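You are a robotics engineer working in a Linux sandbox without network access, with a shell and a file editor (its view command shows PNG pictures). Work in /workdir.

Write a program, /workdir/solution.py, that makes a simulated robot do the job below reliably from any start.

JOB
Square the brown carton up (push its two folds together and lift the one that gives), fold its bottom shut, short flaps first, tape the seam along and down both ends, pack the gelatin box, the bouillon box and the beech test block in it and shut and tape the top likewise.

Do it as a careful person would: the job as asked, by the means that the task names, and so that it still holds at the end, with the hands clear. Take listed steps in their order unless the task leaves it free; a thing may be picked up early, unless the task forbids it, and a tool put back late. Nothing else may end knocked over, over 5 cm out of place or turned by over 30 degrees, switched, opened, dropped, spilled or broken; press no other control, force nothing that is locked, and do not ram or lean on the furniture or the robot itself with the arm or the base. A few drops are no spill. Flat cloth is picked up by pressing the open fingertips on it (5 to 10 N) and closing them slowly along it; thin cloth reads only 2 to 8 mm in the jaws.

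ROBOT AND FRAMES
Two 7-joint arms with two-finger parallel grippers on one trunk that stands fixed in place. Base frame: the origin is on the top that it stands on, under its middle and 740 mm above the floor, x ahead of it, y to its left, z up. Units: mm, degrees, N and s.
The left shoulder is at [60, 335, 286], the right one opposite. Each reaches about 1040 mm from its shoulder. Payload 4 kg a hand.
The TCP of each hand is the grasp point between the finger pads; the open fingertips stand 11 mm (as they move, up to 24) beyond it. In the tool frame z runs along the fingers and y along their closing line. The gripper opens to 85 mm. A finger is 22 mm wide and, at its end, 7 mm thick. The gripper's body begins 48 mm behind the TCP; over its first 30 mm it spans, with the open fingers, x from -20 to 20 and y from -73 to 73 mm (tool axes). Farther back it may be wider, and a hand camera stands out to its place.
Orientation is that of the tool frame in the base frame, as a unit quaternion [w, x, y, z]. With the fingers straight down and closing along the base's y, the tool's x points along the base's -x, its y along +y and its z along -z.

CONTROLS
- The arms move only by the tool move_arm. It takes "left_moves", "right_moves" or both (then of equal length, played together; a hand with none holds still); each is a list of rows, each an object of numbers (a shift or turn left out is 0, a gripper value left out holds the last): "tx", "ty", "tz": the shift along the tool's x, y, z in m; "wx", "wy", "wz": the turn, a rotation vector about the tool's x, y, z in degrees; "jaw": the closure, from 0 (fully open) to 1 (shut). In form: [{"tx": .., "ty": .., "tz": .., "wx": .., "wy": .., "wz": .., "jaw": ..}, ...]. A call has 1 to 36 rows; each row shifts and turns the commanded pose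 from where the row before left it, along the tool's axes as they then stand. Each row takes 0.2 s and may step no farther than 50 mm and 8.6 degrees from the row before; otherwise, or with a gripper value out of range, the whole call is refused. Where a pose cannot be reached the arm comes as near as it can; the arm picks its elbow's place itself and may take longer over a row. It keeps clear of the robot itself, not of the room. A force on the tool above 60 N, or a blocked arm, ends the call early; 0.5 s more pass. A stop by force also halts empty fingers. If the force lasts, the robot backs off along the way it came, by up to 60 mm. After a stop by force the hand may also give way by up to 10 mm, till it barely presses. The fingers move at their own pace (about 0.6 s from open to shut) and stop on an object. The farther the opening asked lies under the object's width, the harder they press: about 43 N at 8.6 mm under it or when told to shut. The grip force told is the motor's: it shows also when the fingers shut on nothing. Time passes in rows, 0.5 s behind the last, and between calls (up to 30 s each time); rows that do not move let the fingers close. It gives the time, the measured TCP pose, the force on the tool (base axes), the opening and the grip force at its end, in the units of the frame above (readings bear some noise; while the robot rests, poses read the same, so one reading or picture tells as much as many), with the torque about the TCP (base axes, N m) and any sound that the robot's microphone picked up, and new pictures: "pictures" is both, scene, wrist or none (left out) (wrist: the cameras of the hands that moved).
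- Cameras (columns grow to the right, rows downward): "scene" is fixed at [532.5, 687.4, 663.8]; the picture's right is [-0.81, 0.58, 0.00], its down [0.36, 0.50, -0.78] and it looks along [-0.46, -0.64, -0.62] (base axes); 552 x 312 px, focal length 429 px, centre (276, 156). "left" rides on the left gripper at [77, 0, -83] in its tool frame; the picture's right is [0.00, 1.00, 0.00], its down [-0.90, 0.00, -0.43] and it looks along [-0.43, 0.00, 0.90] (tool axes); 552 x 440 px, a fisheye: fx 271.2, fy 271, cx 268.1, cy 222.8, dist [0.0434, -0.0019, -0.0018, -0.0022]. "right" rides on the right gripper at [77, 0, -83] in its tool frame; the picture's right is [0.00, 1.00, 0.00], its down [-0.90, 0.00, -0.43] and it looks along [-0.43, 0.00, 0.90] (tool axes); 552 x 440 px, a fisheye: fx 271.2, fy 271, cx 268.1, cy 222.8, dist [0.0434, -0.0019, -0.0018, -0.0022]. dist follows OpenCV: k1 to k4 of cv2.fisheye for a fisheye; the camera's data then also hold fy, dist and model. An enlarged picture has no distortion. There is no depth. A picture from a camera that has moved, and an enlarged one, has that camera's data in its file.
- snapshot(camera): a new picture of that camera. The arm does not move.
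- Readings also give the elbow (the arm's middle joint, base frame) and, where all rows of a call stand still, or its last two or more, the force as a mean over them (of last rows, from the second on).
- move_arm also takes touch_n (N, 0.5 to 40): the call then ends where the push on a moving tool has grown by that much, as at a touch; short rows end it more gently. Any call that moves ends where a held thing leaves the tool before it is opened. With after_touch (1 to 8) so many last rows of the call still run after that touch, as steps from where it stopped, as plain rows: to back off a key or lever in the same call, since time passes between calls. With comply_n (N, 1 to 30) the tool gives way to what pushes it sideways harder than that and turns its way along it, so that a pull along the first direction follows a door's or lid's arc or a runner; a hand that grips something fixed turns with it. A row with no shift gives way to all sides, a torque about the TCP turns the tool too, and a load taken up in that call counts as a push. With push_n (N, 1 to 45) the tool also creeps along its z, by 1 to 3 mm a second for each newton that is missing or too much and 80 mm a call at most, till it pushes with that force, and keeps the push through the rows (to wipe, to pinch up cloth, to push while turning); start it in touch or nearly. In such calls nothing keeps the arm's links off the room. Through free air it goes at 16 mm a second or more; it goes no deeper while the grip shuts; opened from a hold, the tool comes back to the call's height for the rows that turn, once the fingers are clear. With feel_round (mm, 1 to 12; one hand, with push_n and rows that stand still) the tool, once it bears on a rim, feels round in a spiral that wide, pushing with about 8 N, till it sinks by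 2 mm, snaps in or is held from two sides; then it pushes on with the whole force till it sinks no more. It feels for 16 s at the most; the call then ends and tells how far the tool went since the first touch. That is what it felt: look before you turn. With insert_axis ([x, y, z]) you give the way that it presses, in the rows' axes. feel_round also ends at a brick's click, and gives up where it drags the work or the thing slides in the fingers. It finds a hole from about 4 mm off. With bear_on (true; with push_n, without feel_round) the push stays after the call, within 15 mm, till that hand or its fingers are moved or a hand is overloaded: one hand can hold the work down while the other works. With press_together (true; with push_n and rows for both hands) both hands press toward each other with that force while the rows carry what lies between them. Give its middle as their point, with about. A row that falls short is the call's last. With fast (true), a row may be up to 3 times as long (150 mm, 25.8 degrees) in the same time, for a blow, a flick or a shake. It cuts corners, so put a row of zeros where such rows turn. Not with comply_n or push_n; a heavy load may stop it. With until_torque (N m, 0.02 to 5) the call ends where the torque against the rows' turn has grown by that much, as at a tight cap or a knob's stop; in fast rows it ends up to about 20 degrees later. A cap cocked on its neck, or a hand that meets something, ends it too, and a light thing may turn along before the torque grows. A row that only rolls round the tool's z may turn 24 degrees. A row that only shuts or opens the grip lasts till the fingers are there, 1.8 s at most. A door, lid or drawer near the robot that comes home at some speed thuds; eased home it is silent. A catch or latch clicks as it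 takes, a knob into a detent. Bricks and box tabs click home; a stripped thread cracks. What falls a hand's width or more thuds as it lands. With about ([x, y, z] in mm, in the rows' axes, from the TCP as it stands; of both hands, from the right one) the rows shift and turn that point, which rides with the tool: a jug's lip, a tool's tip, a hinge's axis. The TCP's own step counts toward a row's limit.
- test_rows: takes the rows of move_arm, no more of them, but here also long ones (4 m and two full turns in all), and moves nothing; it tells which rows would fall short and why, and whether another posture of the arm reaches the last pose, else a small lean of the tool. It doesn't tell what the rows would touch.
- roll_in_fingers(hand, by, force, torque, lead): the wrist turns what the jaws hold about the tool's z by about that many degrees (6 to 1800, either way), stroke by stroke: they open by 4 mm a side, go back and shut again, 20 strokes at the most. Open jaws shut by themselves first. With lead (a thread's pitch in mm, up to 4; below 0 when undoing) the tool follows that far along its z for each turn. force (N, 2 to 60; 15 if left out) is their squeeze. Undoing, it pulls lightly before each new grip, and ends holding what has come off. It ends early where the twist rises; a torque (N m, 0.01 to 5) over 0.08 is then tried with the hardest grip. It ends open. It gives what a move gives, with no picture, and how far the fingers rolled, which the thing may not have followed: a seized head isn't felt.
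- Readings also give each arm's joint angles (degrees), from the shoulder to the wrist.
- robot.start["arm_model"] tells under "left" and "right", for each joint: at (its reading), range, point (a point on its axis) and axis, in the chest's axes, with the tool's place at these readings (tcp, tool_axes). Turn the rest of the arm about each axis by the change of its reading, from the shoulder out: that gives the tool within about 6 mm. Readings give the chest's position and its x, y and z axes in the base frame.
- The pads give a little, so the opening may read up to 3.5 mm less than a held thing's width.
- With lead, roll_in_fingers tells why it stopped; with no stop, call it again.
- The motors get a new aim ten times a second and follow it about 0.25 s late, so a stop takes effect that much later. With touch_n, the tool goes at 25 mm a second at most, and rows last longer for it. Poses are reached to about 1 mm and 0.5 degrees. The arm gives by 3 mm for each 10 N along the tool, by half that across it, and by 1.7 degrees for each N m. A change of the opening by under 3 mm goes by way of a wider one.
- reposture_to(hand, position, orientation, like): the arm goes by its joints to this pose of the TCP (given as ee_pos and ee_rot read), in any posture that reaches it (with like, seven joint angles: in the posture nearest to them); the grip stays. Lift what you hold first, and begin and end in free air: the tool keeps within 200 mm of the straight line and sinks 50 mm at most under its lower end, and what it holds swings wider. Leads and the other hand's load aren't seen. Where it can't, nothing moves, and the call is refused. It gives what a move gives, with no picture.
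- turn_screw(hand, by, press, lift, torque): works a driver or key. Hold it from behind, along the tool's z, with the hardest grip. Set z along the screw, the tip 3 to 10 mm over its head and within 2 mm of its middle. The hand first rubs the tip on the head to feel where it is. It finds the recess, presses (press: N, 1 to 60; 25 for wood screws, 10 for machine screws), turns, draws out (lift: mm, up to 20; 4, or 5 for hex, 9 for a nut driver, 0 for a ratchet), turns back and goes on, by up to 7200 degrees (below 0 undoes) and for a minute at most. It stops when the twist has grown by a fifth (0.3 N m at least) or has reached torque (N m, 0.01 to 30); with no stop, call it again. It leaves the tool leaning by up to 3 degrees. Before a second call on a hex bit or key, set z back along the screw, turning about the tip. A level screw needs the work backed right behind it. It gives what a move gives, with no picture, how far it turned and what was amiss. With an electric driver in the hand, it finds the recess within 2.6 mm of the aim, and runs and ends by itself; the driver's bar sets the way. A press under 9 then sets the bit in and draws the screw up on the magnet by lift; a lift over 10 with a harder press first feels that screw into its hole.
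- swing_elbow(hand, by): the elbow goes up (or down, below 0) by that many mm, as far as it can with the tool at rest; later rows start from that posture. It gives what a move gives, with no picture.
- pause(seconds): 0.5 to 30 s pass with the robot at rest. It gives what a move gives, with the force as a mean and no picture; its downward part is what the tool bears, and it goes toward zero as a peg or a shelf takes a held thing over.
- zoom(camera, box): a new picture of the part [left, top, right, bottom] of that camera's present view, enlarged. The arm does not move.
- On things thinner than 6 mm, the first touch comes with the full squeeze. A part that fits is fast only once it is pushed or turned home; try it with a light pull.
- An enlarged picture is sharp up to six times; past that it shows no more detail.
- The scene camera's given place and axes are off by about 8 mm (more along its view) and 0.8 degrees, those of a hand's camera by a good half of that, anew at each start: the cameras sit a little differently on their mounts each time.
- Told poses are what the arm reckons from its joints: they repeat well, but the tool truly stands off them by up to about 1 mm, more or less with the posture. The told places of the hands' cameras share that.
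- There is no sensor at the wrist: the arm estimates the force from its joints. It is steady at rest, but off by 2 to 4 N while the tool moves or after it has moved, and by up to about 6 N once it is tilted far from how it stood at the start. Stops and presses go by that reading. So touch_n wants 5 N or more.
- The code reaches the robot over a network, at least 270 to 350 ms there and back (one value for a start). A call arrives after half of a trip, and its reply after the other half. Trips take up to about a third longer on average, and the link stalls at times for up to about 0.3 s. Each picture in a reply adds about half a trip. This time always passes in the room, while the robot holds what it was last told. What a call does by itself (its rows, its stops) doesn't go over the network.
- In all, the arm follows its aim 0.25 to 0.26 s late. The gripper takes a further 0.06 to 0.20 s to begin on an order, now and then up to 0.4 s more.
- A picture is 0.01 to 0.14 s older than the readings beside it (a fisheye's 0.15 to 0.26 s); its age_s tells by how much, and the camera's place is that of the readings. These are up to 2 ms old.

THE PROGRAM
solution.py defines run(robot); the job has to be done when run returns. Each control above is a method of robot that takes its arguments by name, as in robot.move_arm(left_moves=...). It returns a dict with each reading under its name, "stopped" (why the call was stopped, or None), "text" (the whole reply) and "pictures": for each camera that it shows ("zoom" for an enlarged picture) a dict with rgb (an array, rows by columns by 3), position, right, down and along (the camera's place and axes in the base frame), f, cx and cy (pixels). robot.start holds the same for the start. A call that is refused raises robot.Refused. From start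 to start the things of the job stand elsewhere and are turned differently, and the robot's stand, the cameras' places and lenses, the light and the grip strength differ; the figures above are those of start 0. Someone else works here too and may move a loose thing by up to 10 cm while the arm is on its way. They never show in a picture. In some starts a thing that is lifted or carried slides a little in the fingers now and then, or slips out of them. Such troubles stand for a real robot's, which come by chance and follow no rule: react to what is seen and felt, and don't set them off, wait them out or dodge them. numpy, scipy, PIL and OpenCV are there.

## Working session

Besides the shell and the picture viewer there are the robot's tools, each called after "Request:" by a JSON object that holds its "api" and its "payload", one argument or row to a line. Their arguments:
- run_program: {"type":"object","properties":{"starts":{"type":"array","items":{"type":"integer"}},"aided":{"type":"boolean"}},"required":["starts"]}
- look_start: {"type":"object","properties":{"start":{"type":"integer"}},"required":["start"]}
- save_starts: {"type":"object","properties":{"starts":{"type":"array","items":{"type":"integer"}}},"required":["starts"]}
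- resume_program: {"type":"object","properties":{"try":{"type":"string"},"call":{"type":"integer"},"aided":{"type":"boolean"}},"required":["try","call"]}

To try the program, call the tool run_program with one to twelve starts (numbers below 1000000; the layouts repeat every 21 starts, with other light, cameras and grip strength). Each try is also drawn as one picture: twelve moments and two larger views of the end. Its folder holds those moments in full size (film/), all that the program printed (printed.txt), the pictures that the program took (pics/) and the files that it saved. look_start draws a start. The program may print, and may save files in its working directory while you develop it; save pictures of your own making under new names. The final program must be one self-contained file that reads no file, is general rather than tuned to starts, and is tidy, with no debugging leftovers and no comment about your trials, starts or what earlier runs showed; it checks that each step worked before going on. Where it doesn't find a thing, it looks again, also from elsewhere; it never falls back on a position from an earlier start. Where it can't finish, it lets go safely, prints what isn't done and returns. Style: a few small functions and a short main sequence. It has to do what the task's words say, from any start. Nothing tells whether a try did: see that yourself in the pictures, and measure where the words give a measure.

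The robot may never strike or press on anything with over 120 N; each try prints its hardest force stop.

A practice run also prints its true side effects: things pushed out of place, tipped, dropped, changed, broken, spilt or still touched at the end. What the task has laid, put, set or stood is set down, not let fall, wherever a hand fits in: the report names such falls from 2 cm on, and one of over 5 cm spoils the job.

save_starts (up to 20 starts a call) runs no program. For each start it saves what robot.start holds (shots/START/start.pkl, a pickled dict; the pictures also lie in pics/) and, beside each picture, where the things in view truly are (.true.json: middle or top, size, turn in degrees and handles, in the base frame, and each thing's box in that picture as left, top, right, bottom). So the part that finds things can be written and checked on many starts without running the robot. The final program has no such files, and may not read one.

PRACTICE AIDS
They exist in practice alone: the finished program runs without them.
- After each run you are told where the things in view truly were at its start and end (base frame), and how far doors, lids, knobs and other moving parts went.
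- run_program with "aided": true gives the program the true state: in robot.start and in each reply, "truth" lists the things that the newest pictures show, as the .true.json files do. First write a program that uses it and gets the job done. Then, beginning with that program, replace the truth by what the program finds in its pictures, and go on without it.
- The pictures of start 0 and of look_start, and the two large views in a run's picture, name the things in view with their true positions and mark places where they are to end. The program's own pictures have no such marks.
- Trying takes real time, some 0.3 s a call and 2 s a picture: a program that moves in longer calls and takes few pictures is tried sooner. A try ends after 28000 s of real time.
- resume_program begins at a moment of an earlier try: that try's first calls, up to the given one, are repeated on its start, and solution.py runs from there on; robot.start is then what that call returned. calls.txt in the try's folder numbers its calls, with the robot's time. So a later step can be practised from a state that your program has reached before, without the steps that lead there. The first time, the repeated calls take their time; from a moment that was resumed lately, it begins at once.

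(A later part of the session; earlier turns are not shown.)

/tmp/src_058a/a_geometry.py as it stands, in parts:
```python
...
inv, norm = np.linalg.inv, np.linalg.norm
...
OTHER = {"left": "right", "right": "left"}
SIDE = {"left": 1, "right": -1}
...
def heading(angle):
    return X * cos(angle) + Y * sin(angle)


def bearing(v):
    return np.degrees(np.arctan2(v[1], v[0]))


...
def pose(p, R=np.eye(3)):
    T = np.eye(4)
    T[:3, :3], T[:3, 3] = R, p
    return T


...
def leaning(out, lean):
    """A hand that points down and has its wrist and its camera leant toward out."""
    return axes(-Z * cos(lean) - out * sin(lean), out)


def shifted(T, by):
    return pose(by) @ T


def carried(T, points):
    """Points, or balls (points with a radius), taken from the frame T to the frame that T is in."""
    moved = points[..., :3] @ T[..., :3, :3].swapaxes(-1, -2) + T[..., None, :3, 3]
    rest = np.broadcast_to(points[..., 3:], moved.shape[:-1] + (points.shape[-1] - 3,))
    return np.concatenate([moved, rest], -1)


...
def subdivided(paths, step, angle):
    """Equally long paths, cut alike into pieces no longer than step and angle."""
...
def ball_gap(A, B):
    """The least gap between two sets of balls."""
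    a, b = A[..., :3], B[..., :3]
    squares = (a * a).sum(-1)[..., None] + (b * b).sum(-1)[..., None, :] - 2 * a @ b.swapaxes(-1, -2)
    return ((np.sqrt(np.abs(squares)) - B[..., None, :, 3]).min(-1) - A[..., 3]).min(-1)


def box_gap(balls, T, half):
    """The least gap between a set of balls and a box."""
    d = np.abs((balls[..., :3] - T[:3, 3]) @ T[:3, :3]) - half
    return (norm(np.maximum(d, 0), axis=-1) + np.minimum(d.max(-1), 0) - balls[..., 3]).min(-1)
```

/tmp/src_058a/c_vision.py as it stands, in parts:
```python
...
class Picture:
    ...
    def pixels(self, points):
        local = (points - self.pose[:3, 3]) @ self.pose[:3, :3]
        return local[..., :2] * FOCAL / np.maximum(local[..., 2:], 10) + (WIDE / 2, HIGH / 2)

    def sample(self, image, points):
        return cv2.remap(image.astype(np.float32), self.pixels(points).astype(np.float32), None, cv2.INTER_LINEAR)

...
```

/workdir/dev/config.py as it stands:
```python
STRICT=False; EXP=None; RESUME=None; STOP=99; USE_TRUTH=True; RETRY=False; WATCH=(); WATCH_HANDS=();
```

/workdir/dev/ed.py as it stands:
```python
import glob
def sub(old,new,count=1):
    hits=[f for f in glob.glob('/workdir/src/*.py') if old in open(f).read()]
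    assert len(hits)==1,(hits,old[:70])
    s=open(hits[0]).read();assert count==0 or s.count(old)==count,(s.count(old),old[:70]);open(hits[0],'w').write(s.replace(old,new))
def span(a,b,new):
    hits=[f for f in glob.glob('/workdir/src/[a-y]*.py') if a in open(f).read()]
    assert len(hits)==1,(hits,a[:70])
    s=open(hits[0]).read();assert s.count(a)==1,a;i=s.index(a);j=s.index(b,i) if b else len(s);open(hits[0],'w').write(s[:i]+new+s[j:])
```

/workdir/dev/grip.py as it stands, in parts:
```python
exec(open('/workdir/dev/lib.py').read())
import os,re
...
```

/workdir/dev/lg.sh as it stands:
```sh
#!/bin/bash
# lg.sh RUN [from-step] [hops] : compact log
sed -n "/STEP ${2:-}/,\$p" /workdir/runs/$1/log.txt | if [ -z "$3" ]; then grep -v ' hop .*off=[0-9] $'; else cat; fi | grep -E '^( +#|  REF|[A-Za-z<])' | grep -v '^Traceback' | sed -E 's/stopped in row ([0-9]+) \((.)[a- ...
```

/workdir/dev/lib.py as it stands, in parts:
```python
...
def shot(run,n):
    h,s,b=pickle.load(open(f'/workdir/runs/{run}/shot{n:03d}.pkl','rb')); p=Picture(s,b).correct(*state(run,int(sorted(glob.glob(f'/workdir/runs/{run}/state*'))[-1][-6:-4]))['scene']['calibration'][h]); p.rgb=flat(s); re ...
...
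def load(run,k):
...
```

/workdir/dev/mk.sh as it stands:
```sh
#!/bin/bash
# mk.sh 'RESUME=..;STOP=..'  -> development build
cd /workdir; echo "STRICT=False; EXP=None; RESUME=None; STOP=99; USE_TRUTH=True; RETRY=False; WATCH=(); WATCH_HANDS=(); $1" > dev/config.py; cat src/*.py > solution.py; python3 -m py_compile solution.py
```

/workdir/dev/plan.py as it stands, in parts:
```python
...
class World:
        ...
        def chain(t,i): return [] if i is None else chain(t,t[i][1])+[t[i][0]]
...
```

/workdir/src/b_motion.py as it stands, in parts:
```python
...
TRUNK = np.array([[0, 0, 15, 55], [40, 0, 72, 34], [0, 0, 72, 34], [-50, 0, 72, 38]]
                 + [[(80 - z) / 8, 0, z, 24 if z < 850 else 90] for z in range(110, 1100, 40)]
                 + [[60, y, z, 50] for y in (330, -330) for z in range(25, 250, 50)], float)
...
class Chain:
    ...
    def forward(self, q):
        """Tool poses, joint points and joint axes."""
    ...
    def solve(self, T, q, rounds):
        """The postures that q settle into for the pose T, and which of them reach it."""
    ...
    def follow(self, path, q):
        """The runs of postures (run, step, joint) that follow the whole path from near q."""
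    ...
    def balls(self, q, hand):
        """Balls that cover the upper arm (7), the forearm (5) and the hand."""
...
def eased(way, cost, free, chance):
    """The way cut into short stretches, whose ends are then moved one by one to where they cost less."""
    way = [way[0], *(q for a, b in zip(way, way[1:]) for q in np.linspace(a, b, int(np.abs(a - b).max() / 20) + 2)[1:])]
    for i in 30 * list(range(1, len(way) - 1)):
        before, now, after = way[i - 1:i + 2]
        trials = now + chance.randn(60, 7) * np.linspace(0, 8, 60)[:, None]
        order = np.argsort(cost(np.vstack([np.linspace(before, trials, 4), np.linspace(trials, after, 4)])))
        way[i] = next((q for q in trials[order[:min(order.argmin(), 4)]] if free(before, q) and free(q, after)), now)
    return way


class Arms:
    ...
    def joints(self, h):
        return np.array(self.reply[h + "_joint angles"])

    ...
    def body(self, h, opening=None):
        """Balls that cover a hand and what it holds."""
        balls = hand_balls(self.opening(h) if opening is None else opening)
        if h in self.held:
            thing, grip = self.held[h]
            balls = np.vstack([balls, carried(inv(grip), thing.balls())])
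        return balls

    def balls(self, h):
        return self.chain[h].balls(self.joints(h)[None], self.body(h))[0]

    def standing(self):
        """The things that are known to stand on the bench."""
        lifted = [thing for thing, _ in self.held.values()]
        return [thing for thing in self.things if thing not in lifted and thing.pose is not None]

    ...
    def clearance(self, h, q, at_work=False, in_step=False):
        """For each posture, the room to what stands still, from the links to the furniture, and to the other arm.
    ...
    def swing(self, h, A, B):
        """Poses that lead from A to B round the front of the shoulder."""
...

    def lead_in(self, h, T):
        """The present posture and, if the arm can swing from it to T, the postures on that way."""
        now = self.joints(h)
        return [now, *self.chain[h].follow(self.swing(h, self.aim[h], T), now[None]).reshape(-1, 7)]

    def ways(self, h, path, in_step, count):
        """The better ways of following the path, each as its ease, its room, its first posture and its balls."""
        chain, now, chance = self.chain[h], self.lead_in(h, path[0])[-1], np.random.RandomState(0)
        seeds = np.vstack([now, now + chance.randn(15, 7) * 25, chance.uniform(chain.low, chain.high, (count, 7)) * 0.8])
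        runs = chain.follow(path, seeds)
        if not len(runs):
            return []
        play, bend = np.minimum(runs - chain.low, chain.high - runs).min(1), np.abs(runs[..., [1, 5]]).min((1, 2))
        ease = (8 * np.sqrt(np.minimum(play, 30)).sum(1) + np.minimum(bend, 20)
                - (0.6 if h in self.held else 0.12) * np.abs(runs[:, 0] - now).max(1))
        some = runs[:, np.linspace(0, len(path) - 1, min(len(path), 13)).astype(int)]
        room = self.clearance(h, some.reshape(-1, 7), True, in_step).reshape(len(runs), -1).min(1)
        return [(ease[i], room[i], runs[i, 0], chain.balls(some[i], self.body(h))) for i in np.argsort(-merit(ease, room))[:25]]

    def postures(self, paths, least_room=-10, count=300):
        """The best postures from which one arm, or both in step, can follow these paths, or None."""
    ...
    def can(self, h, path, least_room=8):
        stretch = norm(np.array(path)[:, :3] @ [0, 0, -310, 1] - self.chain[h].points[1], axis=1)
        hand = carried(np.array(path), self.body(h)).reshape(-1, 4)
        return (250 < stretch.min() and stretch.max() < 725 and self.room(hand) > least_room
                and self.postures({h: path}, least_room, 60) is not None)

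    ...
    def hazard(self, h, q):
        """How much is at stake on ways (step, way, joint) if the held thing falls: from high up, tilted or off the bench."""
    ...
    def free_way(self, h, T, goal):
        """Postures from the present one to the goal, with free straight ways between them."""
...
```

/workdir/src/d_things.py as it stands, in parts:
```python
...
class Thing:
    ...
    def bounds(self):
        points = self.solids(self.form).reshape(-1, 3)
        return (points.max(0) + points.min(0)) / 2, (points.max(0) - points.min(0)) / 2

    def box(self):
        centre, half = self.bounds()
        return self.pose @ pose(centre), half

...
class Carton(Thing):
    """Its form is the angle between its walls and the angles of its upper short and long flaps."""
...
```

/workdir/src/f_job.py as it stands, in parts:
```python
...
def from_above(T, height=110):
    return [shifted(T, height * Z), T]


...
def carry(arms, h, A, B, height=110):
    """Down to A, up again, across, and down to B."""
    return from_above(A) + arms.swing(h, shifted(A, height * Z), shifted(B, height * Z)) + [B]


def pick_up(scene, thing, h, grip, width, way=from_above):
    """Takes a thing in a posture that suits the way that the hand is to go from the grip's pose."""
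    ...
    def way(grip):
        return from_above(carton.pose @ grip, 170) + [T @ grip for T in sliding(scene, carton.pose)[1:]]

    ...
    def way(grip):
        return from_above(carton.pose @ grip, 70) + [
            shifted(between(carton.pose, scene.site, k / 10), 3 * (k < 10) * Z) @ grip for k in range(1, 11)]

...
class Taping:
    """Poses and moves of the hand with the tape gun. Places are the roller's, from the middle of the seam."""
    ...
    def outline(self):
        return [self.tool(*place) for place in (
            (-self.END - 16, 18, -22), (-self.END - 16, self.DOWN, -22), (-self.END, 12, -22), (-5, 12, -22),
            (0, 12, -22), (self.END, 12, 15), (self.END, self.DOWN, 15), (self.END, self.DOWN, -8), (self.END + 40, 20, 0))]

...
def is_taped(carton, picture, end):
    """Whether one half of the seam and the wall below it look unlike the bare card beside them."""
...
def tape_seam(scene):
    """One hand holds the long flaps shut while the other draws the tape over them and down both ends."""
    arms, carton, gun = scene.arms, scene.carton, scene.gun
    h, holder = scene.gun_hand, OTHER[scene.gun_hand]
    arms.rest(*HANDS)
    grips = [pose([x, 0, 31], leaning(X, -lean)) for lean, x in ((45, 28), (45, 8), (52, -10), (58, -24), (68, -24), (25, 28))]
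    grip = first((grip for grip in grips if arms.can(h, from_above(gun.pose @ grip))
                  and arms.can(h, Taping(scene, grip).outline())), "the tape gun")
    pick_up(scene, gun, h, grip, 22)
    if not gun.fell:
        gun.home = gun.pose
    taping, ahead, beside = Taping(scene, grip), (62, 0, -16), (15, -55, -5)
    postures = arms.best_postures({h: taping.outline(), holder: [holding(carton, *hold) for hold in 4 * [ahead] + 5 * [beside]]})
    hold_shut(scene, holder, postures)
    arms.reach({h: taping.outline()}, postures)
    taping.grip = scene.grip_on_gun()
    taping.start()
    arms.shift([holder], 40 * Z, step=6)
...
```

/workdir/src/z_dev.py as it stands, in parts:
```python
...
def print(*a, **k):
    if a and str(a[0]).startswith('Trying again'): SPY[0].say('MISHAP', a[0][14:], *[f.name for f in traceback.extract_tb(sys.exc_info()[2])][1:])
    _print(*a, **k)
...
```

```bash
cd /workdir; cat > /tmp/b.py <<'E'
exec(open('/workdir/dev/lib.py').read())
sc=load('057_start25',10);a=sc.arms;h='left';ch=a.chain[h];gun=sc.gun
grip=pose([28,0,31],leaning(X,-45));a.held={h:(gun,grip)}
a.reply['right_joint angles']=a.postures({'right':[pose([350,-420,380],leaning(heading(-45),0))]})['right']
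A,B=from_above(gun.pose@grip)[0],Taping(sc,grip).outline()[0]
def show(way):
    print('hazard',a.hazard(h,np.vstack([np.linspace(p,q,5) for p,q in zip(way,way[1:])])[:,None]).round())
    for q in way:
        G=ch.forward(q[None])[0][0]@inv(grip);c=(G@np.r_[gun.bounds()[0],1])[:3];T,half=sc.bench
        print('  ',c.round(),'in',(half[:2]-np.abs(carried(inv(T),c[None])[0,:2])).min().round(),'tilt',np.degrees(np.arccos(min(1,G[2,2]))).round(),'yaw',round(bearing(G[:3,0])),q.round(),a.clearance(h,q[None])[0,:2].round())
for q0,q1 in (([-88,41,47,119,21,45,-121],[31,-12,-26,117,-50,47,-132]),([89,-42,-132,117,21,44,-118],[-96,12,-160,117,-36,40,-143])):
    q0,q1=ch.solve(A,np.array([q0],float),20)[0][0],ch.solve(B,np.array([q1],float),20)[0][0]
    a.reply[h+'_joint angles']=q0;a.aim[h]=A
    if q0[0]>0:
        via=[pose([x,165,240],leaning(X,0)) for x in (-130,130)]
        path=subdivided([[A,*via,B]],60,15)[0];print([len(ch.follow(path[:k],q0[None])) for k in range(1,len(path)+1)])
        a.lead_in=lambda h,T:[q0,*ch.follow(path,q0[None]).reshape(-1,7)]
    show(a.free_way(h,B,q1))
E
OMP_NUM_THREADS=1 python3 /tmp/b.py | sed -E 's/np.int64//g; s/ +/ /g; s/\. / /g'
```

```text
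hazard [4249.]
 [-281 426 139.] in 231.0 tilt 0.0 yaw -126 [ -88 41 47 119 21 45 -121.] [110 159.]
 [-117 395 145.] in 137.0 tilt 15.0 yaw -128 [ -73 36 38 128 13 59 -123.] [ 87 251.]
 [-62 399 166.] in 95.0 tilt 27.0 yaw -145 [ -61 31 31 129 11 66 -118.] [ 45 325.]
 [ 72 496 175.] in -69.0 tilt 34.0 yaw -167 [ -46 20 21 117 2 74 -112.] [ 44 424.]
 [262 408 200.] in -142.0 tilt 51.0 yaw 174 [ -29 9 6 113 -14 72 -113.] [ 59 534.]
 [132 167 247.] in 119.0 tilt 59.0 yaw 150 [ 2 1 -13 122 -27 80 -122.] [ 21 521.]
 [231 -1 401.] in 167.0 tilt 87.0 yaw 21 [ 8 -18 -20 106 -42 67 -108.] [ 16 410.]
 [127 -76 415.] in 279.0 tilt 95.0 yaw -49 [ 22 -20 -23 109 -49 59 -112.] [ 27 388.]
 [ 53 -122 395.] in 299.0 tilt 99.0 yaw -142 [ 34 -13 -25 113 -58 50 -117.] [ 26 425.]
 [ 82 -95 346.] in 298.0 tilt 90.0 yaw -175 [ 31 -12 -26 117 -50 47 -132.] [ 3 429.]
[1, 1, 1, 1, 1, 1, 1, 1, 1, 1, 1, 1, 1, 1, 1, 1, 1, 1, 1, 1, 1, 1, 1]
hazard [2722.]
 [-281 426 139.] in 231.0 tilt 0.0 yaw -126 [ 89 -42 -133 117 21 44 -118.] [110 159.]
 [-230 332 93.] in 262.0 tilt 7.0 yaw -103 [ 70 -42 -138 120 14 44 -119.] [ 52 163.]
 [-180 245 107.] in 287.0 tilt 10.0 yaw -79 [ 51 -38 -138 122 11 48 -118.] [ 26 197.]
 [-155 207 131.] in 296.0 tilt 19.0 yaw -57 [ 32 -26 -138 120 8 53 -118.] [ 30 273.]
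 [-145 203 131.] in 292.0 tilt 31.0 yaw -36 [ 17 -20 -138 120 -1 53 -119.] [ 33 254.]
 [-100 183 133.] in 274.0 tilt 32.0 yaw -16 [ 1 -19 -139 120 -4 57 -120.] [ 31 227.]
 [-56 162 151.] in 257.0 tilt 41.0 yaw 7 [ -24 -9 -144 123 -6 57 -118.] [ 31 267.]
 [-33 151 162.] in 248.0 tilt 49.0 yaw 14 [ -39 1 -150 128 -5 53 -118.] [ 30 330.]
 [-21 150 168.] in 240.0 tilt 53.0 yaw 33 [ -53 4 -153 129 -9 53 -122.] [ 29 357.]
 [-14 148 170.] in 237.0 tilt 53.0 yaw 32 [ -54 5 -154 130 -7 53 -123.] [ 31 363.]
 [ 55 132 178.] in 199.0 tilt 44.0 yaw 26 [ -60 4 -156 127 3 56 -125.] [ 34 365.]
 [137 101 218.] in 162.0 tilt 43.0 yaw 19 [ -69 9 -157 124 14 57 -124.] [ 57 416.]
 [286 82 345.] in 70.0 tilt 79.0 yaw 10 [ -86 32 -145 120 14 46 -129.] [ 65 361.]
 [ 195 -134 433.] in 191.0 tilt 98.0 yaw -28 [ -72 16 -147 109 0 27 -140.] [ 77 454.]
 [ 17 -145 370.] in 288.0 tilt 91.0 yaw -29 [ -73 8 -161 109 -15 33 -137.] [ 17 429.]
 [ 45 -122 358.] in 305.0 tilt 92.0 yaw -171 [ -85 9 -159 113 -31 38 -140.] [ 22 466.]
 [ 82 -95 346.] in 298.0 tilt 90.0 yaw -175 [ -96 12 -160 117 -36 40 -143.] [ 3 446.]
```

```bash
cd /workdir; cat > /tmp/e.py <<'E'
import sys;sys.path.insert(0,'/workdir/dev')
from ed import *
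span('''    def lead_in(self''','''    def ways(''','''    def over_bench(self, h, A, B):
        """Poses that lead a load from A to B. The way from behind the arm's foot goes between that and the mast."""
        behind = [SIDE[h] * bearing(T[:3, 3] - self.chain[h].points[1]) > 105 for T in (A, B)]
        gate = [pose([x, 165 * SIDE[h], 240], leaning(X, 0)) for x in (-130, 130)]
        return self.swing(h, A, B) if behind[0] == behind[1] else subdivided([[A, *gate[::1 if behind[0] else -1], B]], 60, 15)[0]

    def lead_in(self, h, T):
        """The present posture and, if the arm can swing from it to T, the postures on that way."""
        now, way = self.joints(h), self.over_bench if h in self.held else self.swing
        return [now, *self.chain[h].follow(way(h, self.aim[h], T), now[None]).reshape(-1, 7)]

''')
sub('''    return from_above(A) + arms.swing(h,''','''    return from_above(A) + arms.over_bench(h,''')
sub('''int(np.abs(a - b).max() / 20) + 2)[1:])]
    for i''','''int(np.abs(a - b).max() / 30) + 2)[1:])]
    for i''')
sub('''    pick_up(scene, gun, h, grip, 22)
''','''    outline = Taping(scene, grip).outline()
    way = carry(arms, h, gun.pose @ grip, outline[0], 0)[2:] + outline
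    way = arms.over_bench(h, shifted(gun.pose @ grip, 110 * Z), outline[0]) + outline
    way *= arms.can(h, from_above(gun.pose @ grip) + way, 0)
    pick_up(scene, gun, h, grip, 22, lambda T: from_above(T) + way)
''')
sub('''    way = carry(arms, h, gun.pose @ grip, outline[0], 0)[2:] + outline
''','')
E
python3 /tmp/e.py; dev/mk.sh '';export OMP_NUM_THREADS=1; for r in 057_start25; do python3 dev/carry.py $r 10 11 v; done 2>&1 | sed -E 's/ +/ /g; s/\. / /g'; (for r in 22 26 33 39 40; do echo 057_start$r 10 11; done; echo 057_start25 17 18;  echo 057_start22 17 18) | xargs -P2 -L1 python3 dev/carry.py | paste - -
```

```text
start25
 2.1s [-80 255 79.] in 209.0 tilt 3.0 yaw -73 [ 83 -88 -83 133 -46 72 -61.]
 3.3s [-10 195 127.] in 200.0 tilt 8.0 yaw -20 [ 36 -72 -80 127 -34 74 -74.]
 2.1s [ 48 149 225.] in 192.0 tilt 17.0 yaw 7 [ 16 -60 -66 120 -23 77 -82.]
 2.0s [ 69 127 271.] in 192.0 tilt 45.0 yaw 39 [ 2 -45 -47 116 -28 83 -97.]
 1.5s [ 72 90 282.] in 193.0 tilt 50.0 yaw 44 [ -2 -43 -50 112 -31 81 -104.]
 2.0s [ 76 -21 336.] in 216.0 tilt 70.0 yaw 48 [ -5 -37 -51 104 -39 74 -122.]
 1.8s [ 75 -58 357.] in 291.0 tilt 80.0 yaw 102 [ -5 -33 -47 107 -47 70 -137.]
 1.9s [ 82 -95 346.] in 298.0 tilt 90.0 yaw -175 [ 6 -16 -42 117 -58 56 -125.]
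 2.2s [347 -50 355.] in 59.0 tilt 72.0 yaw 81 [ 18 23 -31 68 -14 83 -117.]
 2.9s [292 3 316.] in 119.0 tilt 30.0 yaw -2 [ 20 -3 -52 106 16 58 -87.]
 2.1s [189 102 249.] in 121.0 tilt 18.0 yaw -2 [ 12 -24 -68 124 5 57 -83.]
 2.4s [ 70 183 143.] in 125.0 tilt 12.0 yaw -13 [ 27 -51 -83 137 -21 56 -78.]
 3.5s [-91 253 79.] in 152.0 tilt 9.0 yaw -63 [ 77 -89 -76 133 -49 76 -64.]
 2.4s [-281 426 139.] in 217.0 tilt 0.0 yaw -126 [103 -90 -73 116 -53 70 -41.]
reached 11 call 286 clock 847 real 17
[10tap 32s edge0 tilt11 z378]
start22 reached 11 call 225 clock 709 real 5	[10tap 17s edge5 tilt6 z378]
start26 reached 11 call 271 clock 854 real 17	[10tap 30s edge1 tilt8 z378]
start33 reached 11 call 296 clock 916 real 21	[10tap 37s edge0 tilt10 z378]
start39 reached 11 call 250 clock 770 real 18	[10tap 33s edge0 tilt13 z378]
start40 reached 11 call 284 clock 891 real 19	[10tap 33s edge0 tilt12 z378]
start25 reached 18 call 521 clock 1572 real 11	[17tap 34s edge0 tilt10 z305]
start22 reached 18 call 481 clock 1470 real 4	[17tap 16s edge4 tilt9 z305]
```

```bash
cd /workdir; dev/lg.sh 057_start39 11 1 | grep -B9 -A6 -m1 'MISHAP' | cut -c1-150; echo; dev/lg.sh 057_start40 2 1 | grep -B4 -A3 -m1 'MISHAP'; dev/lg.sh 057_start40 14 | grep -A4 -E 'MISHAP' | head -30
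```

```text
 #266 t=841 hop r[253 -228 98] q=[-36 74 -2 117 142 -81 95] off=1 
see carton [267, 268] q=[0.95, 0.01] at [243.5 -89.] 2.3 [90.2 90. 88.5] ERR [2.9 -0.] -0.7 true [90.3 90. 90.2]
 #269 t=845 l[238.4 26.8 97.8] F[3 -1 1] w=25.5/0 r[250.9 -199.7 97.9] F[2 -1 -1] w=25.5/0
 #270 t=847 l[239.9 15.7 97.7] F[0 22 0] w=25.5/2 r[252.1 -190.8 97.] F[4 -22 2] w=27.2/2
 #271 t=855 l[237.1 14.8 91.2] F[2 22 -3] w=26.0/2 r[236.7 -192.2 91.4] F[2 -21 1] w=24.5/2
 #272 t=857 l[235.8 15.5 81.7] F[1 2 0] w=25.2/1 r[236.2 -192.5 82.3] F[1 -2 0] w=24.0/0 TOUCH r6
 #273 t=860 l[235.4 63. 82.2] F[2 -1 0] w=25.2/0 r[235.4 -240.2 82.2] F[1 2 0] w=24.8/0
 #274 t=863 hop l[483 34 282] q=[-36 30 -76 122 70 6 -117] off=5 
 #275 t=869 hop l[299 63 442] q=[-30 19 -90 80 6 90 -123] off=4 
MISHAP the right arm finds no free way. turn_upright roll_over look_at_carton picture_from reach travel free_way
 #277 t=878 l[307.3 81.4 510.1] F[0 0 0] w=25.2/0
 #278 t=880 r[245.7 -281.9 85.7] F[0 2 -1] w=24.8/0 the right forearm leant on something, up to 31 N 
 #279 t=885 hop l[349 420 380] q=[-93 21 -102 93 21 91 -54] off=2 
 #280 t=888 hop r[206 -276 94] q=[-7 80 48 123 138 -104 -55] off=3 
 #281 t=891 hop r[336 -269 53] q=[40 68 82 124 117 -95 -60] off=5 
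 #282 t=895 hop r[609 -497 302] q=[41 34 87 122 76 -44 -28] off=5 

 #55 t=212 l[-79.6 -256.1 31.6] F[2 0 1] w=50.8/0
 #56 t=214 l[-79.7 -256.1 141.5] F[2 1 0] w=50.8/0
see bouillon box [57] q=[0.88, 0.0] at [-80. -257.5] 0.2 [75. 46. 32.] ERR [-3. -1.5] 0.2 true [75. 46. 32.]
STEP 3 move the beech test block out of the way: call 57 clock 214 real 346
MISHAP the left arm finds no free way. set_aside shift_item rest withdraw reach travel free_way
 #58 t=228 l[-80.3 -255.4 249.7] F[2 0 0] w=50.8/0
 #59 t=231 r[350.2 -419.9 449.9] F[-1 0 -1] w=85.0/0
 #60 t=237 hop l[92 -87 254] q=[82 37 -29 77 30 97 49] off=0 
MISHAP no arm can reach the bouillon box. pack first
 #382 t=1210 l[349.9 419.8 450.1] F[2 0 -1] w=85.0/0
 #383 t=1213 r[260.2 -288.1 243.5] F[-1 0 1] w=50.8/0
 #386 t=1225 l[349.4 420.2 380.4] F[1 0 1] w=85.0/0 r[349.8 -419.4 380.7] F[0 0 0] w=84.7/0
see carton [391, 393, 395, 397, 400, 402, 404, 406] q=[0.89, 0.02] at [228.5 -88.5] 0.2 [89.8 0. -36.] ERR [-1.6 -1.5] 0.3 true [90.7 0. -38.]
--
MISHAP the long flaps jam on the short ones. fold_flaps
 #472 t=1504 l[228.2 14.3 298.2] F[1 -2 -2] w=42.0/0
 #473 t=1506 r[229.1 -190.7 298.9] F[0 1 0] w=42.0/0
 #478 t=1526 l[349.8 420.1 380.2] F[2 0 0] w=85.0/0 r[349.9 -419.7 380.2] F[0 0 0] w=84.7/0
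see carton [480, 482, 484, 486, 489, 491, 493, 495] q=[0.89, 0.01] at [220.5 -89.] 0.2 [90.8 90. 1.5] ERR [-2.6 2.] 0.2 true [90.7 81.5 -1.4]
--
MISHAP out of reach for the right and the left arm. fold_flaps bend_flaps approach reach best_postures
 #504 t=1627 l[294.3 -87.9 303.4] F[3 1 0] w=42.3/0
 #505 t=1630 r[147.6 -89.2 306.4] F[0 1 0] w=42.0/0
 #508 t=1645 l[349.7 419.7 380.] F[1 0 -1] w=85.0/0 r[350.3 -419.9 379.8] F[0 0 1] w=85.0/0
see carton [510, 512, 514, 516, 519, 521, 523, 525] q=[0.89, 0.01] at [213.5 -88.5] -1.0 [91. 90. 1.5] ERR [-2. 2.5] 0.0 true [90.7 85.7 -1.4]
```

```bash
cd /workdir; grep -h 'leant on' runs/05[5-7]*/log.txt | cut -c1-200 | head; grep -l 'leant on' runs/05[5-7]*/log.txt; ls runs/057_start39 | grep -v -e shot -e state; sed -n '273p;278p' runs/057_start39/calls.txt | cut -c1-300; cat > /tmp/b.py <<'E'
exec(open('/workdir/dev/lib.py').read())
def why(a,h,q):
    B=a.chain[h].balls(np.array([q],float),a.body(h));c=[]
    for i in range(1,B.shape[1]):
        b=B[:,i:i+1];c+=[(box_gap(b,*x).min(),f'F{k}@{i}') for k,x in enumerate(a.furniture)]
        if i>2: c+=[(ball_gap(b,TRUNK).min(),f'T@{i}'),(ball_gap(b,a.balls(OTHER[h])).min(),f'O@{i}')]
        c+=[(box_gap(b,*t.box()).min(),f'{t.name[:3]}@{i}') for t in a.standing()]+[((b[...,2]-b[...,3]).min(),f'top@{i}')]
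    c+=[(ball_gap(B[:,11:],B[:,:4]).min(),'self'),(ball_gap(B[:,12:24],B[:,4:9]).min(),'self2')]
    print(np.round(q),'elbow',B[0,6,:3].round(),'wrist',B[0,11,:3].round(),[(round(v),n) for v,n in sorted(c)[:8]])
sc=load('057_start39',11);a=sc.arms;print([(t.name[:3],t.pose[:2,3].round()) for t in a.things])
why(a,'right',[-36,74,-2,117,142,-81,95]);why(a,'right',[-7,80,48,123,138,-104,-55])
sc=load('057_start40',3);a=sc.arms;print([(t.name[:3],t.pose[:2,3].round()) for t in a.things]);why(a,'left',a.joints('left'));why(a,'right',a.joints('right'))
E
python3 /tmp/b.py; dev/lg.sh 057_start39 11 1 | grep -A22 -m1 'MISHAP' | tail -16| cut -c1-100
```

```text
  #113 t=317 l[266.4 200.6 102.4] F[ 1 -5 -4] w=85.1/0 r[256.  -92.5 102.1] F[-2  0 -1] w=24.8/0 the right forearm leant on something, up to 5 N
  #278 t=880 r[ 245.7 -281.9   85.7] F[ 0  2 -1] w=24.8/0 the right forearm leant on something, up to 31 N stops so far: 1 stopped in row 7 (right hand): the arm was blocked (forearm on something outs
  #325 t=1044 r[ 246.3 -283.    88.4] F[3 1 0] w=25.2/0 the right forearm leant on something, up to 49 N hardest press of base, trunk or arm so far: 38 N stops so far: 2 stopped in row 7 (right hand):
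runs/056_start14/log.txt
runs/057_start39/log.txt
calls.txt
cases.pkl
film
film.png
log.txt
pics
printed.txt
solution.py
taped250.pkl
taped255.pkl
273 859.5 s move_arm
278 879.9 s move_arm
[('car', array([240., -87.])), ('tap', array([-248.,  500.])), ('gel', array([  16., -178.])), ('bou', array([-177.,   96.])), ('bee', array([415., -17.]))]
[-36  74  -2 117 142 -81  95] elbow [ 384. -572.  402.] wrist [ 345. -524.   94.] [(15, 'F3@11'), (16, 'F3@10'), (16, 'F3@9'), (24, 'top@18'), (24, 'F3@8'), (25, 'top@17'), (35, 'F3@7'), (39, 'F2@26')]
[  -7   80   48  123  138 -104  -55] elbow [ 471. -388.  354.] wrist [ 311. -562.  146.] [(11, 'F3@11'), (28, 'top@13'), (30, 'F3@10'), (34, 'top@14'), (37, 'top@12'), (60, 'F3@26'), (62, 'top@15'), (68, 'F2@15')]
[('car', array([-30., 198.])), ('tap', array([-282.,  529.])), ('gel', array([  16., -176.])), ('bou', array([ -80., -258.])), ('bee', array([331., -94.]))]
[ 85.  54. -43.  64.  35.  74.  55.] elbow [ 96.  -8. 534.] wrist [ -80. -255.  451.] [(43, 'F4@15'), (49, 'T@7'), (53, 'O@22'), (54, 'F4@23'), (54, 'T@22'), (59, 'F0@19'), (62, 'O@21'), (62, 'O@9')]
[ 68.  20. 114.  96. -19.  92.   2.] elbow [ 131. -194.  678.] wrist [ 350. -420.  690.] [(62, 'O@3'), (69, 'O@4'), (83, 'O@5'), (106, 'O@6'), (160, 'O@7'), (161, 'F0@1'), (170, 'T@3'), (175, 'self2')]
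 #283 t=898 hop r[388 -766 389] q=[42 4 96 120 39 2 -8] off=4 
 #284 t=904 hop r[350 -419 380] q=[69 20 114 96 -18 92 1] off=0 
 #285 t=905 l[349.5 419.6 379.8] F[0 2 1] w=85.2/0 r[350.4 -419.5 379.7] F[1 0 0] w=85.2/0 
 #286 t=914 hop l[226 174 449] q=[-26 43 -114 81 11 114 92] off=1 
 #288 t=919 hop l[206 160 399] q=[-9 19 -80 88 11 111 20] off=1 
 #290 t=925 hop l[254 355 367] q=[-105 34 -95 104 -6 94 42] off=0 
 #292 t=934 hop l[338 149 380] q=[-6 26 -54 74 7 108 -95] off=1 
 #294 t=940 hop l[350 420 380] q=[-95 16 -97 93 16 90 -48] off=1 
 #295 t=946 hop r[226 -174 450] q=[144 -37 70 84 5 113 103] off=2 
 #297 t=950 hop r[206 -160 399] q=[119 21 95 91 -8 112 72] off=4 
 #299 t=954 hop r[254 -356 367] q=[70 -12 105 107 -17 102 72] off=6 
 #301 t=963 hop r[339 -148 380] q=[50 20 35 76 -14 110 -64] off=1 
see carton [287, 289, 291, 293, 296, 298, 300, 302] q=[0.96, 0.01] at [225. -90.] 1.0 [89.2 0. 3.] E
see gelatin box [287, 289, 291, 293, 296, 298, 300, 302] q=[0.87, 0.0] at [14.5 -177.5] 135.8 [85. 5
see bouillon box [287, 289, 291, 293, 296, 298, 300, 302] q=[0.76, 0.0] at [-179.5 99.] 139.3 [75. 4
see beech test block [287, 289, 291, 293, 296, 298, 300, 302] q=[0.85, 0.01] at [414. -17.5] -1.2 [4
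```

```bash
cd /workdir; dev/lg.sh 057_start40 16 | head -22 | cut -c1-150; for r in 22 25 26 33 39; do dev/lg.sh 057_start$r 16 | grep -E '#' | head -3| cut -c1-150; echo; done; python3 - <<'E'
import pickle
for r in (22,25,26,33,39,40):
    t=pickle.load(open(f'/workdir/runs/057_start{r}/state16.pkl','rb'));c=t['things'][0][0][:2,3]
    print(r,[(k[:3],(v['centre'][:2]-c).round(),round(v['centre'][2]),round(v['yaw'])) for k,v in t['truth'].items() if 'box' in k or 'block' in k])
E
```

```text
STEP 16 fold the top shut: call 448 clock 1424 real 2006
 #449 t=1427 l[349.8 419.5 379.7] F[2 -1 0] w=24.5/0 r[228. -41.7 244.1] F[-1 0 0] w=24.8/0
see carton [454, 455] q=[0.93, 0.01] at [231.5 -85.5] -0.8 [90.2 0. -32.] ERR [1.4 1.5] -0.7 true [90.7 0. -38.]
 #456 t=1460 l[301.7 -88.4 73.6] F[0 0 0] w=24.8/0 r[157.1 -88.7 76.6] F[0 1 2] w=24.8/0 TOUCH r30
 #457 t=1463 l[302.4 -88. 233.2] F[2 0 -1] w=24.8/0 r[156.7 -89.4 232.7] F[-2 0 0] w=24.8/0
 #458 t=1464 l[302.3 -87.5 233.] F[2 0 0] w=42.7/0 r[156.9 -89.1 232.8] F[-1 0 0] w=42.0/0
see carton [468, 469] q=[0.81, 0.0] at [220.5 -84.5] -0.8 [90.8 90. -39.] ERR [-3. 1.5] 0.3 true [90.7 81.8 -37.8]
 #470 t=1500 l[227.5 -4.7 172.7] F[-1 4 2] w=32.9/1 r[228.9 -172.3 172.2] F[-1 -5 2] w=42.0/0 TOUCH r17
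 #471 t=1502 l[228.7 -6.1 231.2] F[1 0 -1] w=42.0/0 r[228.9 -170.8 232.4] F[0 0 0] w=42.0/0
MISHAP the long flaps jam on the short ones. fold_flaps
 #472 t=1504 l[228.2 14.3 298.2] F[1 -2 -2] w=42.0/0
 #473 t=1506 r[229.1 -190.7 298.9] F[0 1 0] w=42.0/0
 #478 t=1526 l[349.8 420.1 380.2] F[2 0 0] w=85.0/0 r[349.9 -419.7 380.2] F[0 0 0] w=84.7/0
see carton [480, 482, 484, 486, 489, 491, 493, 495] q=[0.89, 0.01] at [220.5 -89.] 0.2 [90.8 90. 1.5] ERR [-2.6 2.] 0.2 true [90.7 81.5 -1.4]
see carton [480, 482, 484, 486, 489, 491, 493, 495] q=[0.89, 0.01] at [220.5 -89.] 0.2 [90.8 90. 1.5] ERR [-2.6 2.] 0.2 true [90.7 81.5 -1.4]
see tape gun [480, 482, 484, 486, 489, 491, 493, 495] q=[0.74, -0.15] at [-284.2 528.6] -130.0 []
 #496 t=1594 l[350.2 419.8 380.1] F[1 0 0] w=25.5/0 r[338.9 -148.5 380.] F[-1 -1 0] w=24.8/0
see carton [499, 500] q=[0.94, 0.01] at [224.5 -87.] 0.2 [90.8 90. 1.5] ERR [1.4 4.] 0.2 true [90.7 81.5 -1.4]
 #501 t=1621 l[294.1 -88.3 72.9] F[1 0 0] w=25.5/0 r[148.1 -88.6 78.1] F[0 0 2] w=24.8/0 TOUCH r23
 #502 t=1623 l[294.3 -88.2 234.1] F[2 0 0] w=25.5/0 r[147.3 -88.6 236.4] F[-1 0 0] w=24.8/0
 #503 t=1625 l[294.3 -88.3 233.8] F[2 0 0] w=42.3/0 r[147.4 -89.1 236.2] F[-1 0 0] w=42.0/0
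MISHAP out of reach for the right and the left arm. fold_flaps bend_flaps approach reach best_postures
 #370 t=1118 l[350.1 420. 380.2] F[0 0 0] w=24.3/0 r[226.6 -41.2 244.6] F[2 1 1] w=24.8/0
 #375 t=1145 l[310.4 -87.8 69.6] F[-3 0 0] w=24.3/0 r[143.7 -87.9 70.] F[4 1 0] w=24.8/0
 #376 t=1149 l[277.5 -88.6 134.] F[1 1 0] w=24.3/0 r[177.4 -87.6 133.3] F[1 1 0] w=25.3/0

 #402 t=1202 l[350.7 420.5 379.6] F[0 -1 0] w=24.8/0 r[226.9 -36.5 245.1] F[0 1 -1] w=25.2/0
 #409 t=1232 l[308.4 -85.8 69.9] F[-2 0 0] w=24.8/0 r[141.9 -81.6 70.3] F[6 0 0] w=25.5/0
 #410 t=1236 l[275.5 -84.5 133.5] F[-1 -1 -1] w=24.8/0 r[174.7 -81.8 133.9] F[-1 1 -2] w=25.2/0

 #384 t=1209 l[350. 419.9 379.6] F[-1 -1 0] w=24.8/0 r[229.7 -41.1 246.7] F[-1 4 -1] w=25.2/0
 #390 t=1240 l[311.9 -89.5 69.9] F[-3 -1 2] w=24.8/0 r[145.3 -86.6 69.9] F[2 2 -1] w=25.2/0
 #391 t=1243 l[278.4 -88.5 133.8] F[0 0 -1] w=24.8/0 r[178.8 -86.8 133.7] F[-4 2 -2] w=25.2/0

 #442 t=1381 l[349.6 420.1 379.7] F[0 0 0] w=24.4/0 r[223.5 -43.4 244.4] F[1 -2 1] w=24.8/0
 #448 t=1411 l[306.7 -88.7 69.7] F[-4 -1 1] w=24.4/0 r[140.8 -91.3 70.2] F[4 -1 2] w=24.8/0
 #449 t=1414 l[274.2 -89.4 133.3] F[1 -1 -1] w=24.4/0 r[174. -90.4 133.5] F[0 -1 1] w=25.2/0

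 #453 t=1451 l[349.6 419.8 380.2] F[0 1 0] w=25.2/0 r[225.6 -42.5 244.6] F[-1 -2 2] w=24.8/0 
 #459 t=1482 l[308.8 -89.5 69.5] F[-3 0 2] w=25.2/0 r[142.7 -89.7 69.8] F[3 -3 -2] w=24.8/0 
 #460 t=1485 l[275.5 -89.6 134.] F[0 1 0] w=25.2/0 r[175.9 -90. 134.] F[0 -1 2] w=24.8/0 

22 [('gel', array([-39., -21.]), 22, -92), ('bou', array([ 28., -22.]), 22, 90), ('bee', array([ 1., 49.]), 21, -180)]
25 [('gel', array([-37., -20.]), 22, 88), ('bou', array([ 28., -24.]), 22, -91), ('bee', array([ 1., 48.]), 21, -1)]
26 [('gel', array([-40., -23.]), 22, 88), ('bou', array([ 28., -25.]), 22, 89), ('bee', array([ 0., 46.]), 21, -2)]
33 [('gel', array([-38., -21.]), 22, -91), ('bou', array([ 29., -23.]), 22, -89), ('bee', array([ 0., 49.]), 21, -179)]
39 [('gel', array([-35., -22.]), 22, -90), ('bou', array([ 29., -24.]), 22, 89), ('bee', array([ 1., 48.]), 21, 0)]
40 [('gel', array([-38., -24.]), 22, -91), ('bou', array([ 28., -28.]), 22, -90), ('bee', array([ 0., 48.]), 21, -180)]
```

```bash
cd /workdir; cat > dev/taped.py <<'E'
exec(open('/workdir/dev/lib.py').read())
import os
ims=[]
for f in sorted(glob.glob('/workdir/runs/'+sys.argv[1]+'/taped*.pkl')):
    run=f.split('/')[3];n=int(os.path.basename(f)[5:-4]);c=Carton();c.pose,c.stance,end=pickle.load(open(f,'rb'));p=shot(run,n)
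    ok=is_taped(c,p,end);print(run[-2:],n,end,ok,end='; ')
    if not ok:
        P=p.pixels(carried(c.pose,np.array([[end*x,y,z] for y in (-12,12,-40,40) for x,z in ((0,c.rim+3),(50,c.rim+3),(100,c.rim+3),(114,c.rim-14),(114,c.rim-30))],float)))
        m=P.mean(0).astype(int);im=cv2.resize(p.rgb[m[1]-65:m[1]+65,m[0]-65:m[0]+65],None,fx=3,fy=3,interpolation=cv2.INTER_CUBIC)
        for u in ((P-m+65.5)*3).astype(int): cv2.circle(im,tuple(map(int,u)),1,(0,0,255),-1)
        ims.append(im)
if ims: cv2.imwrite('/tmp/v.png',np.hstack(ims[:4])[...,::-1])
E
python3 dev/taped.py '057*'
```

```text
22 236 -1 True; 22 239 1 True; 22 486 -1 False; 22 489 1 True; 25 286 -1 True; 25 290 1 True; 25 524 -1 False; 25 528 1 True; 26 273 -1 True; 26 277 1 True; 33 321 -1 False; 33 325 1 True; 39 250 -1 True; 39 255 1 True; 40 283 -1 True; 40 287 1 True; 
```

View /tmp/v.png

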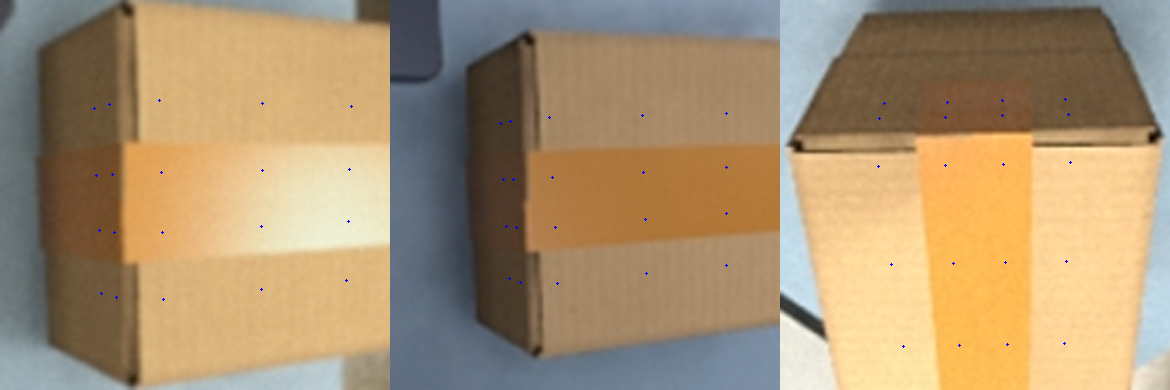

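```bash
cd /workdir; cat > /tmp/b.py <<'E'
exec(open('/workdir/dev/lib.py').read())
import os
for f in sorted(glob.glob('/workdir/runs/05[5-7]*/taped*.pkl')):
    run=f.split('/')[3];n=int(os.path.basename(f)[5:-4]);c=Carton();c.pose,c.stance,end=pickle.load(open(f,'rb'));p=shot(run,n)
    looks=np.dstack([p.tint,0.5*np.log(p.grey+4.0)]);o=[]
    for places in ([(end*x,c.rim+3) for x in range(0,101,5)],[(end*114,c.rim-d) for d in range(12,35,2)]):
        def m(ys):
            seen=np.mean([p.sample(looks,carried(c.pose,np.array([[[x,y+d,z] for x,z in places] for y in ys]))) for d in (-4,0,4)],0)
            return np.median(norm(seen[:2]-seen[2:],axis=2),1)
        o+=[(100*m((-10,10,-40,40))).round().astype(int),(100*m((-38,38,-62,62))).round().astype(int)]
    print(run[-2:],n,*o,end=' | ')
E
python3 /tmp/b.py | sed -E 's/ +/ /g; s/\[ /[/g'
```

```text
22 236 [18 13] [1 1] [26 27] [1 1] | 22 239 [46 43] [1 1] [70 69] [0 0] | 22 486 [20 17] [1 1] [24 21] [1 2] | 22 489 [47 47] [1 1] [68 68] [1 1] | 25 286 [42 35] [1 0] [21 22] [2 1] | 25 290 [52 51] [1 1] [30 31] [1 1] | 25 524 [44 44] [1 1] [10 11] [1 2] | 25 528 [52 54] [1 1] [23 24] [1 1] | 26 273 [46 39] [1 1] [24 21] [3 2] | 26 277 [53 50] [1 1] [29 31] [1 1] | 33 321 [46 46] [1 1] [13 13] [2 1] | 33 325 [42 39] [1 1] [24 23] [1 1] | 39 250 [46 41] [1 0] [21 22] [2 1] | 39 255 [52 52] [1 1] [33 33] [1 1] | 40 283 [47 41] [1 1] [29 28] [1 1] | 40 287 [51 52] [1 1] [30 33] [1 1] | 
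```

```bash
cd /workdir; grep 'see tape gun' runs/057_start25/log.txt | cut -c1-60; cat > /tmp/b.py <<'E'
exec(open('/workdir/dev/lib.py').read())
import re
run='057_start25';n=int(re.findall(r'see tape gun \[(\d+)\]',open(f'/workdir/runs/{run}/log.txt').read())[0]);p=shot(run,n);sc=load(run,10)
m=p.pixels(sc.gun.box()[0][:3,3]).astype(int);a=cv2.resize(p.rgb[m[1]-90:m[1]+150,m[0]-100:m[0]+100],None,fx=2,fy=2,interpolation=cv2.INTER_CUBIC)
best=[]
for k in re.findall(r'see tape gun \[([\d, ]+)\]',open(f'/workdir/runs/{run}/log.txt').read())[0].split(','):
    p=shot(run,int(k));m=p.pixels(sc.gun.box()[0][:3,3]).astype(int)
    if 60<m[0]<700 and 48<m[1]<470: best.append(cv2.resize(p.rgb[m[1]-48:m[1]+48,m[0]-60:m[0]+60],None,fx=5,fy=5,interpolation=cv2.INTER_CUBIC))
cv2.imwrite('/tmp/v.png',np.hstack([a,best[1]])[...,::-1])
E
python3 /tmp/b.py; grep -l "WATCH_HANDS" runs/05*/solution.py | wc -l; for r in runs/04[5-9]* runs/05[0-4]*; do echo -n "$r $(ls $r/pics 2>/dev/null | grep -c right.png) $(ls $r/pics 2>/dev/null| grep -c left.png); "; done
```

```text
see tape gun [4, 6, 8, 10, 13, 15, 17, 19] ok=True q=[0.69, 
see tape gun [231] ok=True q=[0.8, -0.03] 0.1s at [-251.7  4
see tape gun [423, 425, 427, 429, 432, 434, 436, 438] ok=Tru
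see tape gun [468] ok=True q=[0.81, -0.03] 0.1s at [-249.2  
28
runs/045_start0 10 8; runs/046_start0 7 10; runs/047_start0 35 36; runs/047_start12 18 24; runs/047_start2 14 17; runs/047_start3 20 22; runs/048_start0 14 3; runs/049_start3 2 2; runs/050_start0 33 32; runs/050_start12 18 24; runs/050_start2 18 21; runs/050_start3 20 22; runs/051_start0 0 6; runs/052_start0 0 0; runs/053_start0 32 41; runs/053_start12 53 44; runs/053_start2 12 11; runs/053_start3 33 37; runs/054_start0 0 0; 
```

View /tmp/v.png

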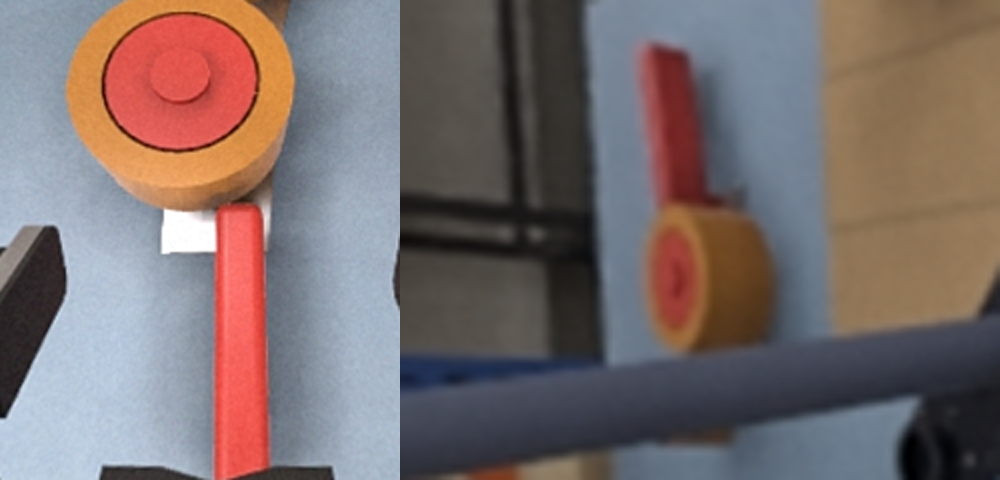

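```bash
cd /workdir; python3 - <<'E'
import cv2,glob,numpy as np
F=sorted(glob.glob('/workdir/runs/053_start0/pics/*right.png'))
cv2.imwrite('/tmp/v.png',np.hstack([cv2.resize(cv2.imread(F[i]),None,fx=0.6,fy=0.6,interpolation=cv2.INTER_AREA) for i in (5,12,19,25)]))
E
```

```text
(no output)
```

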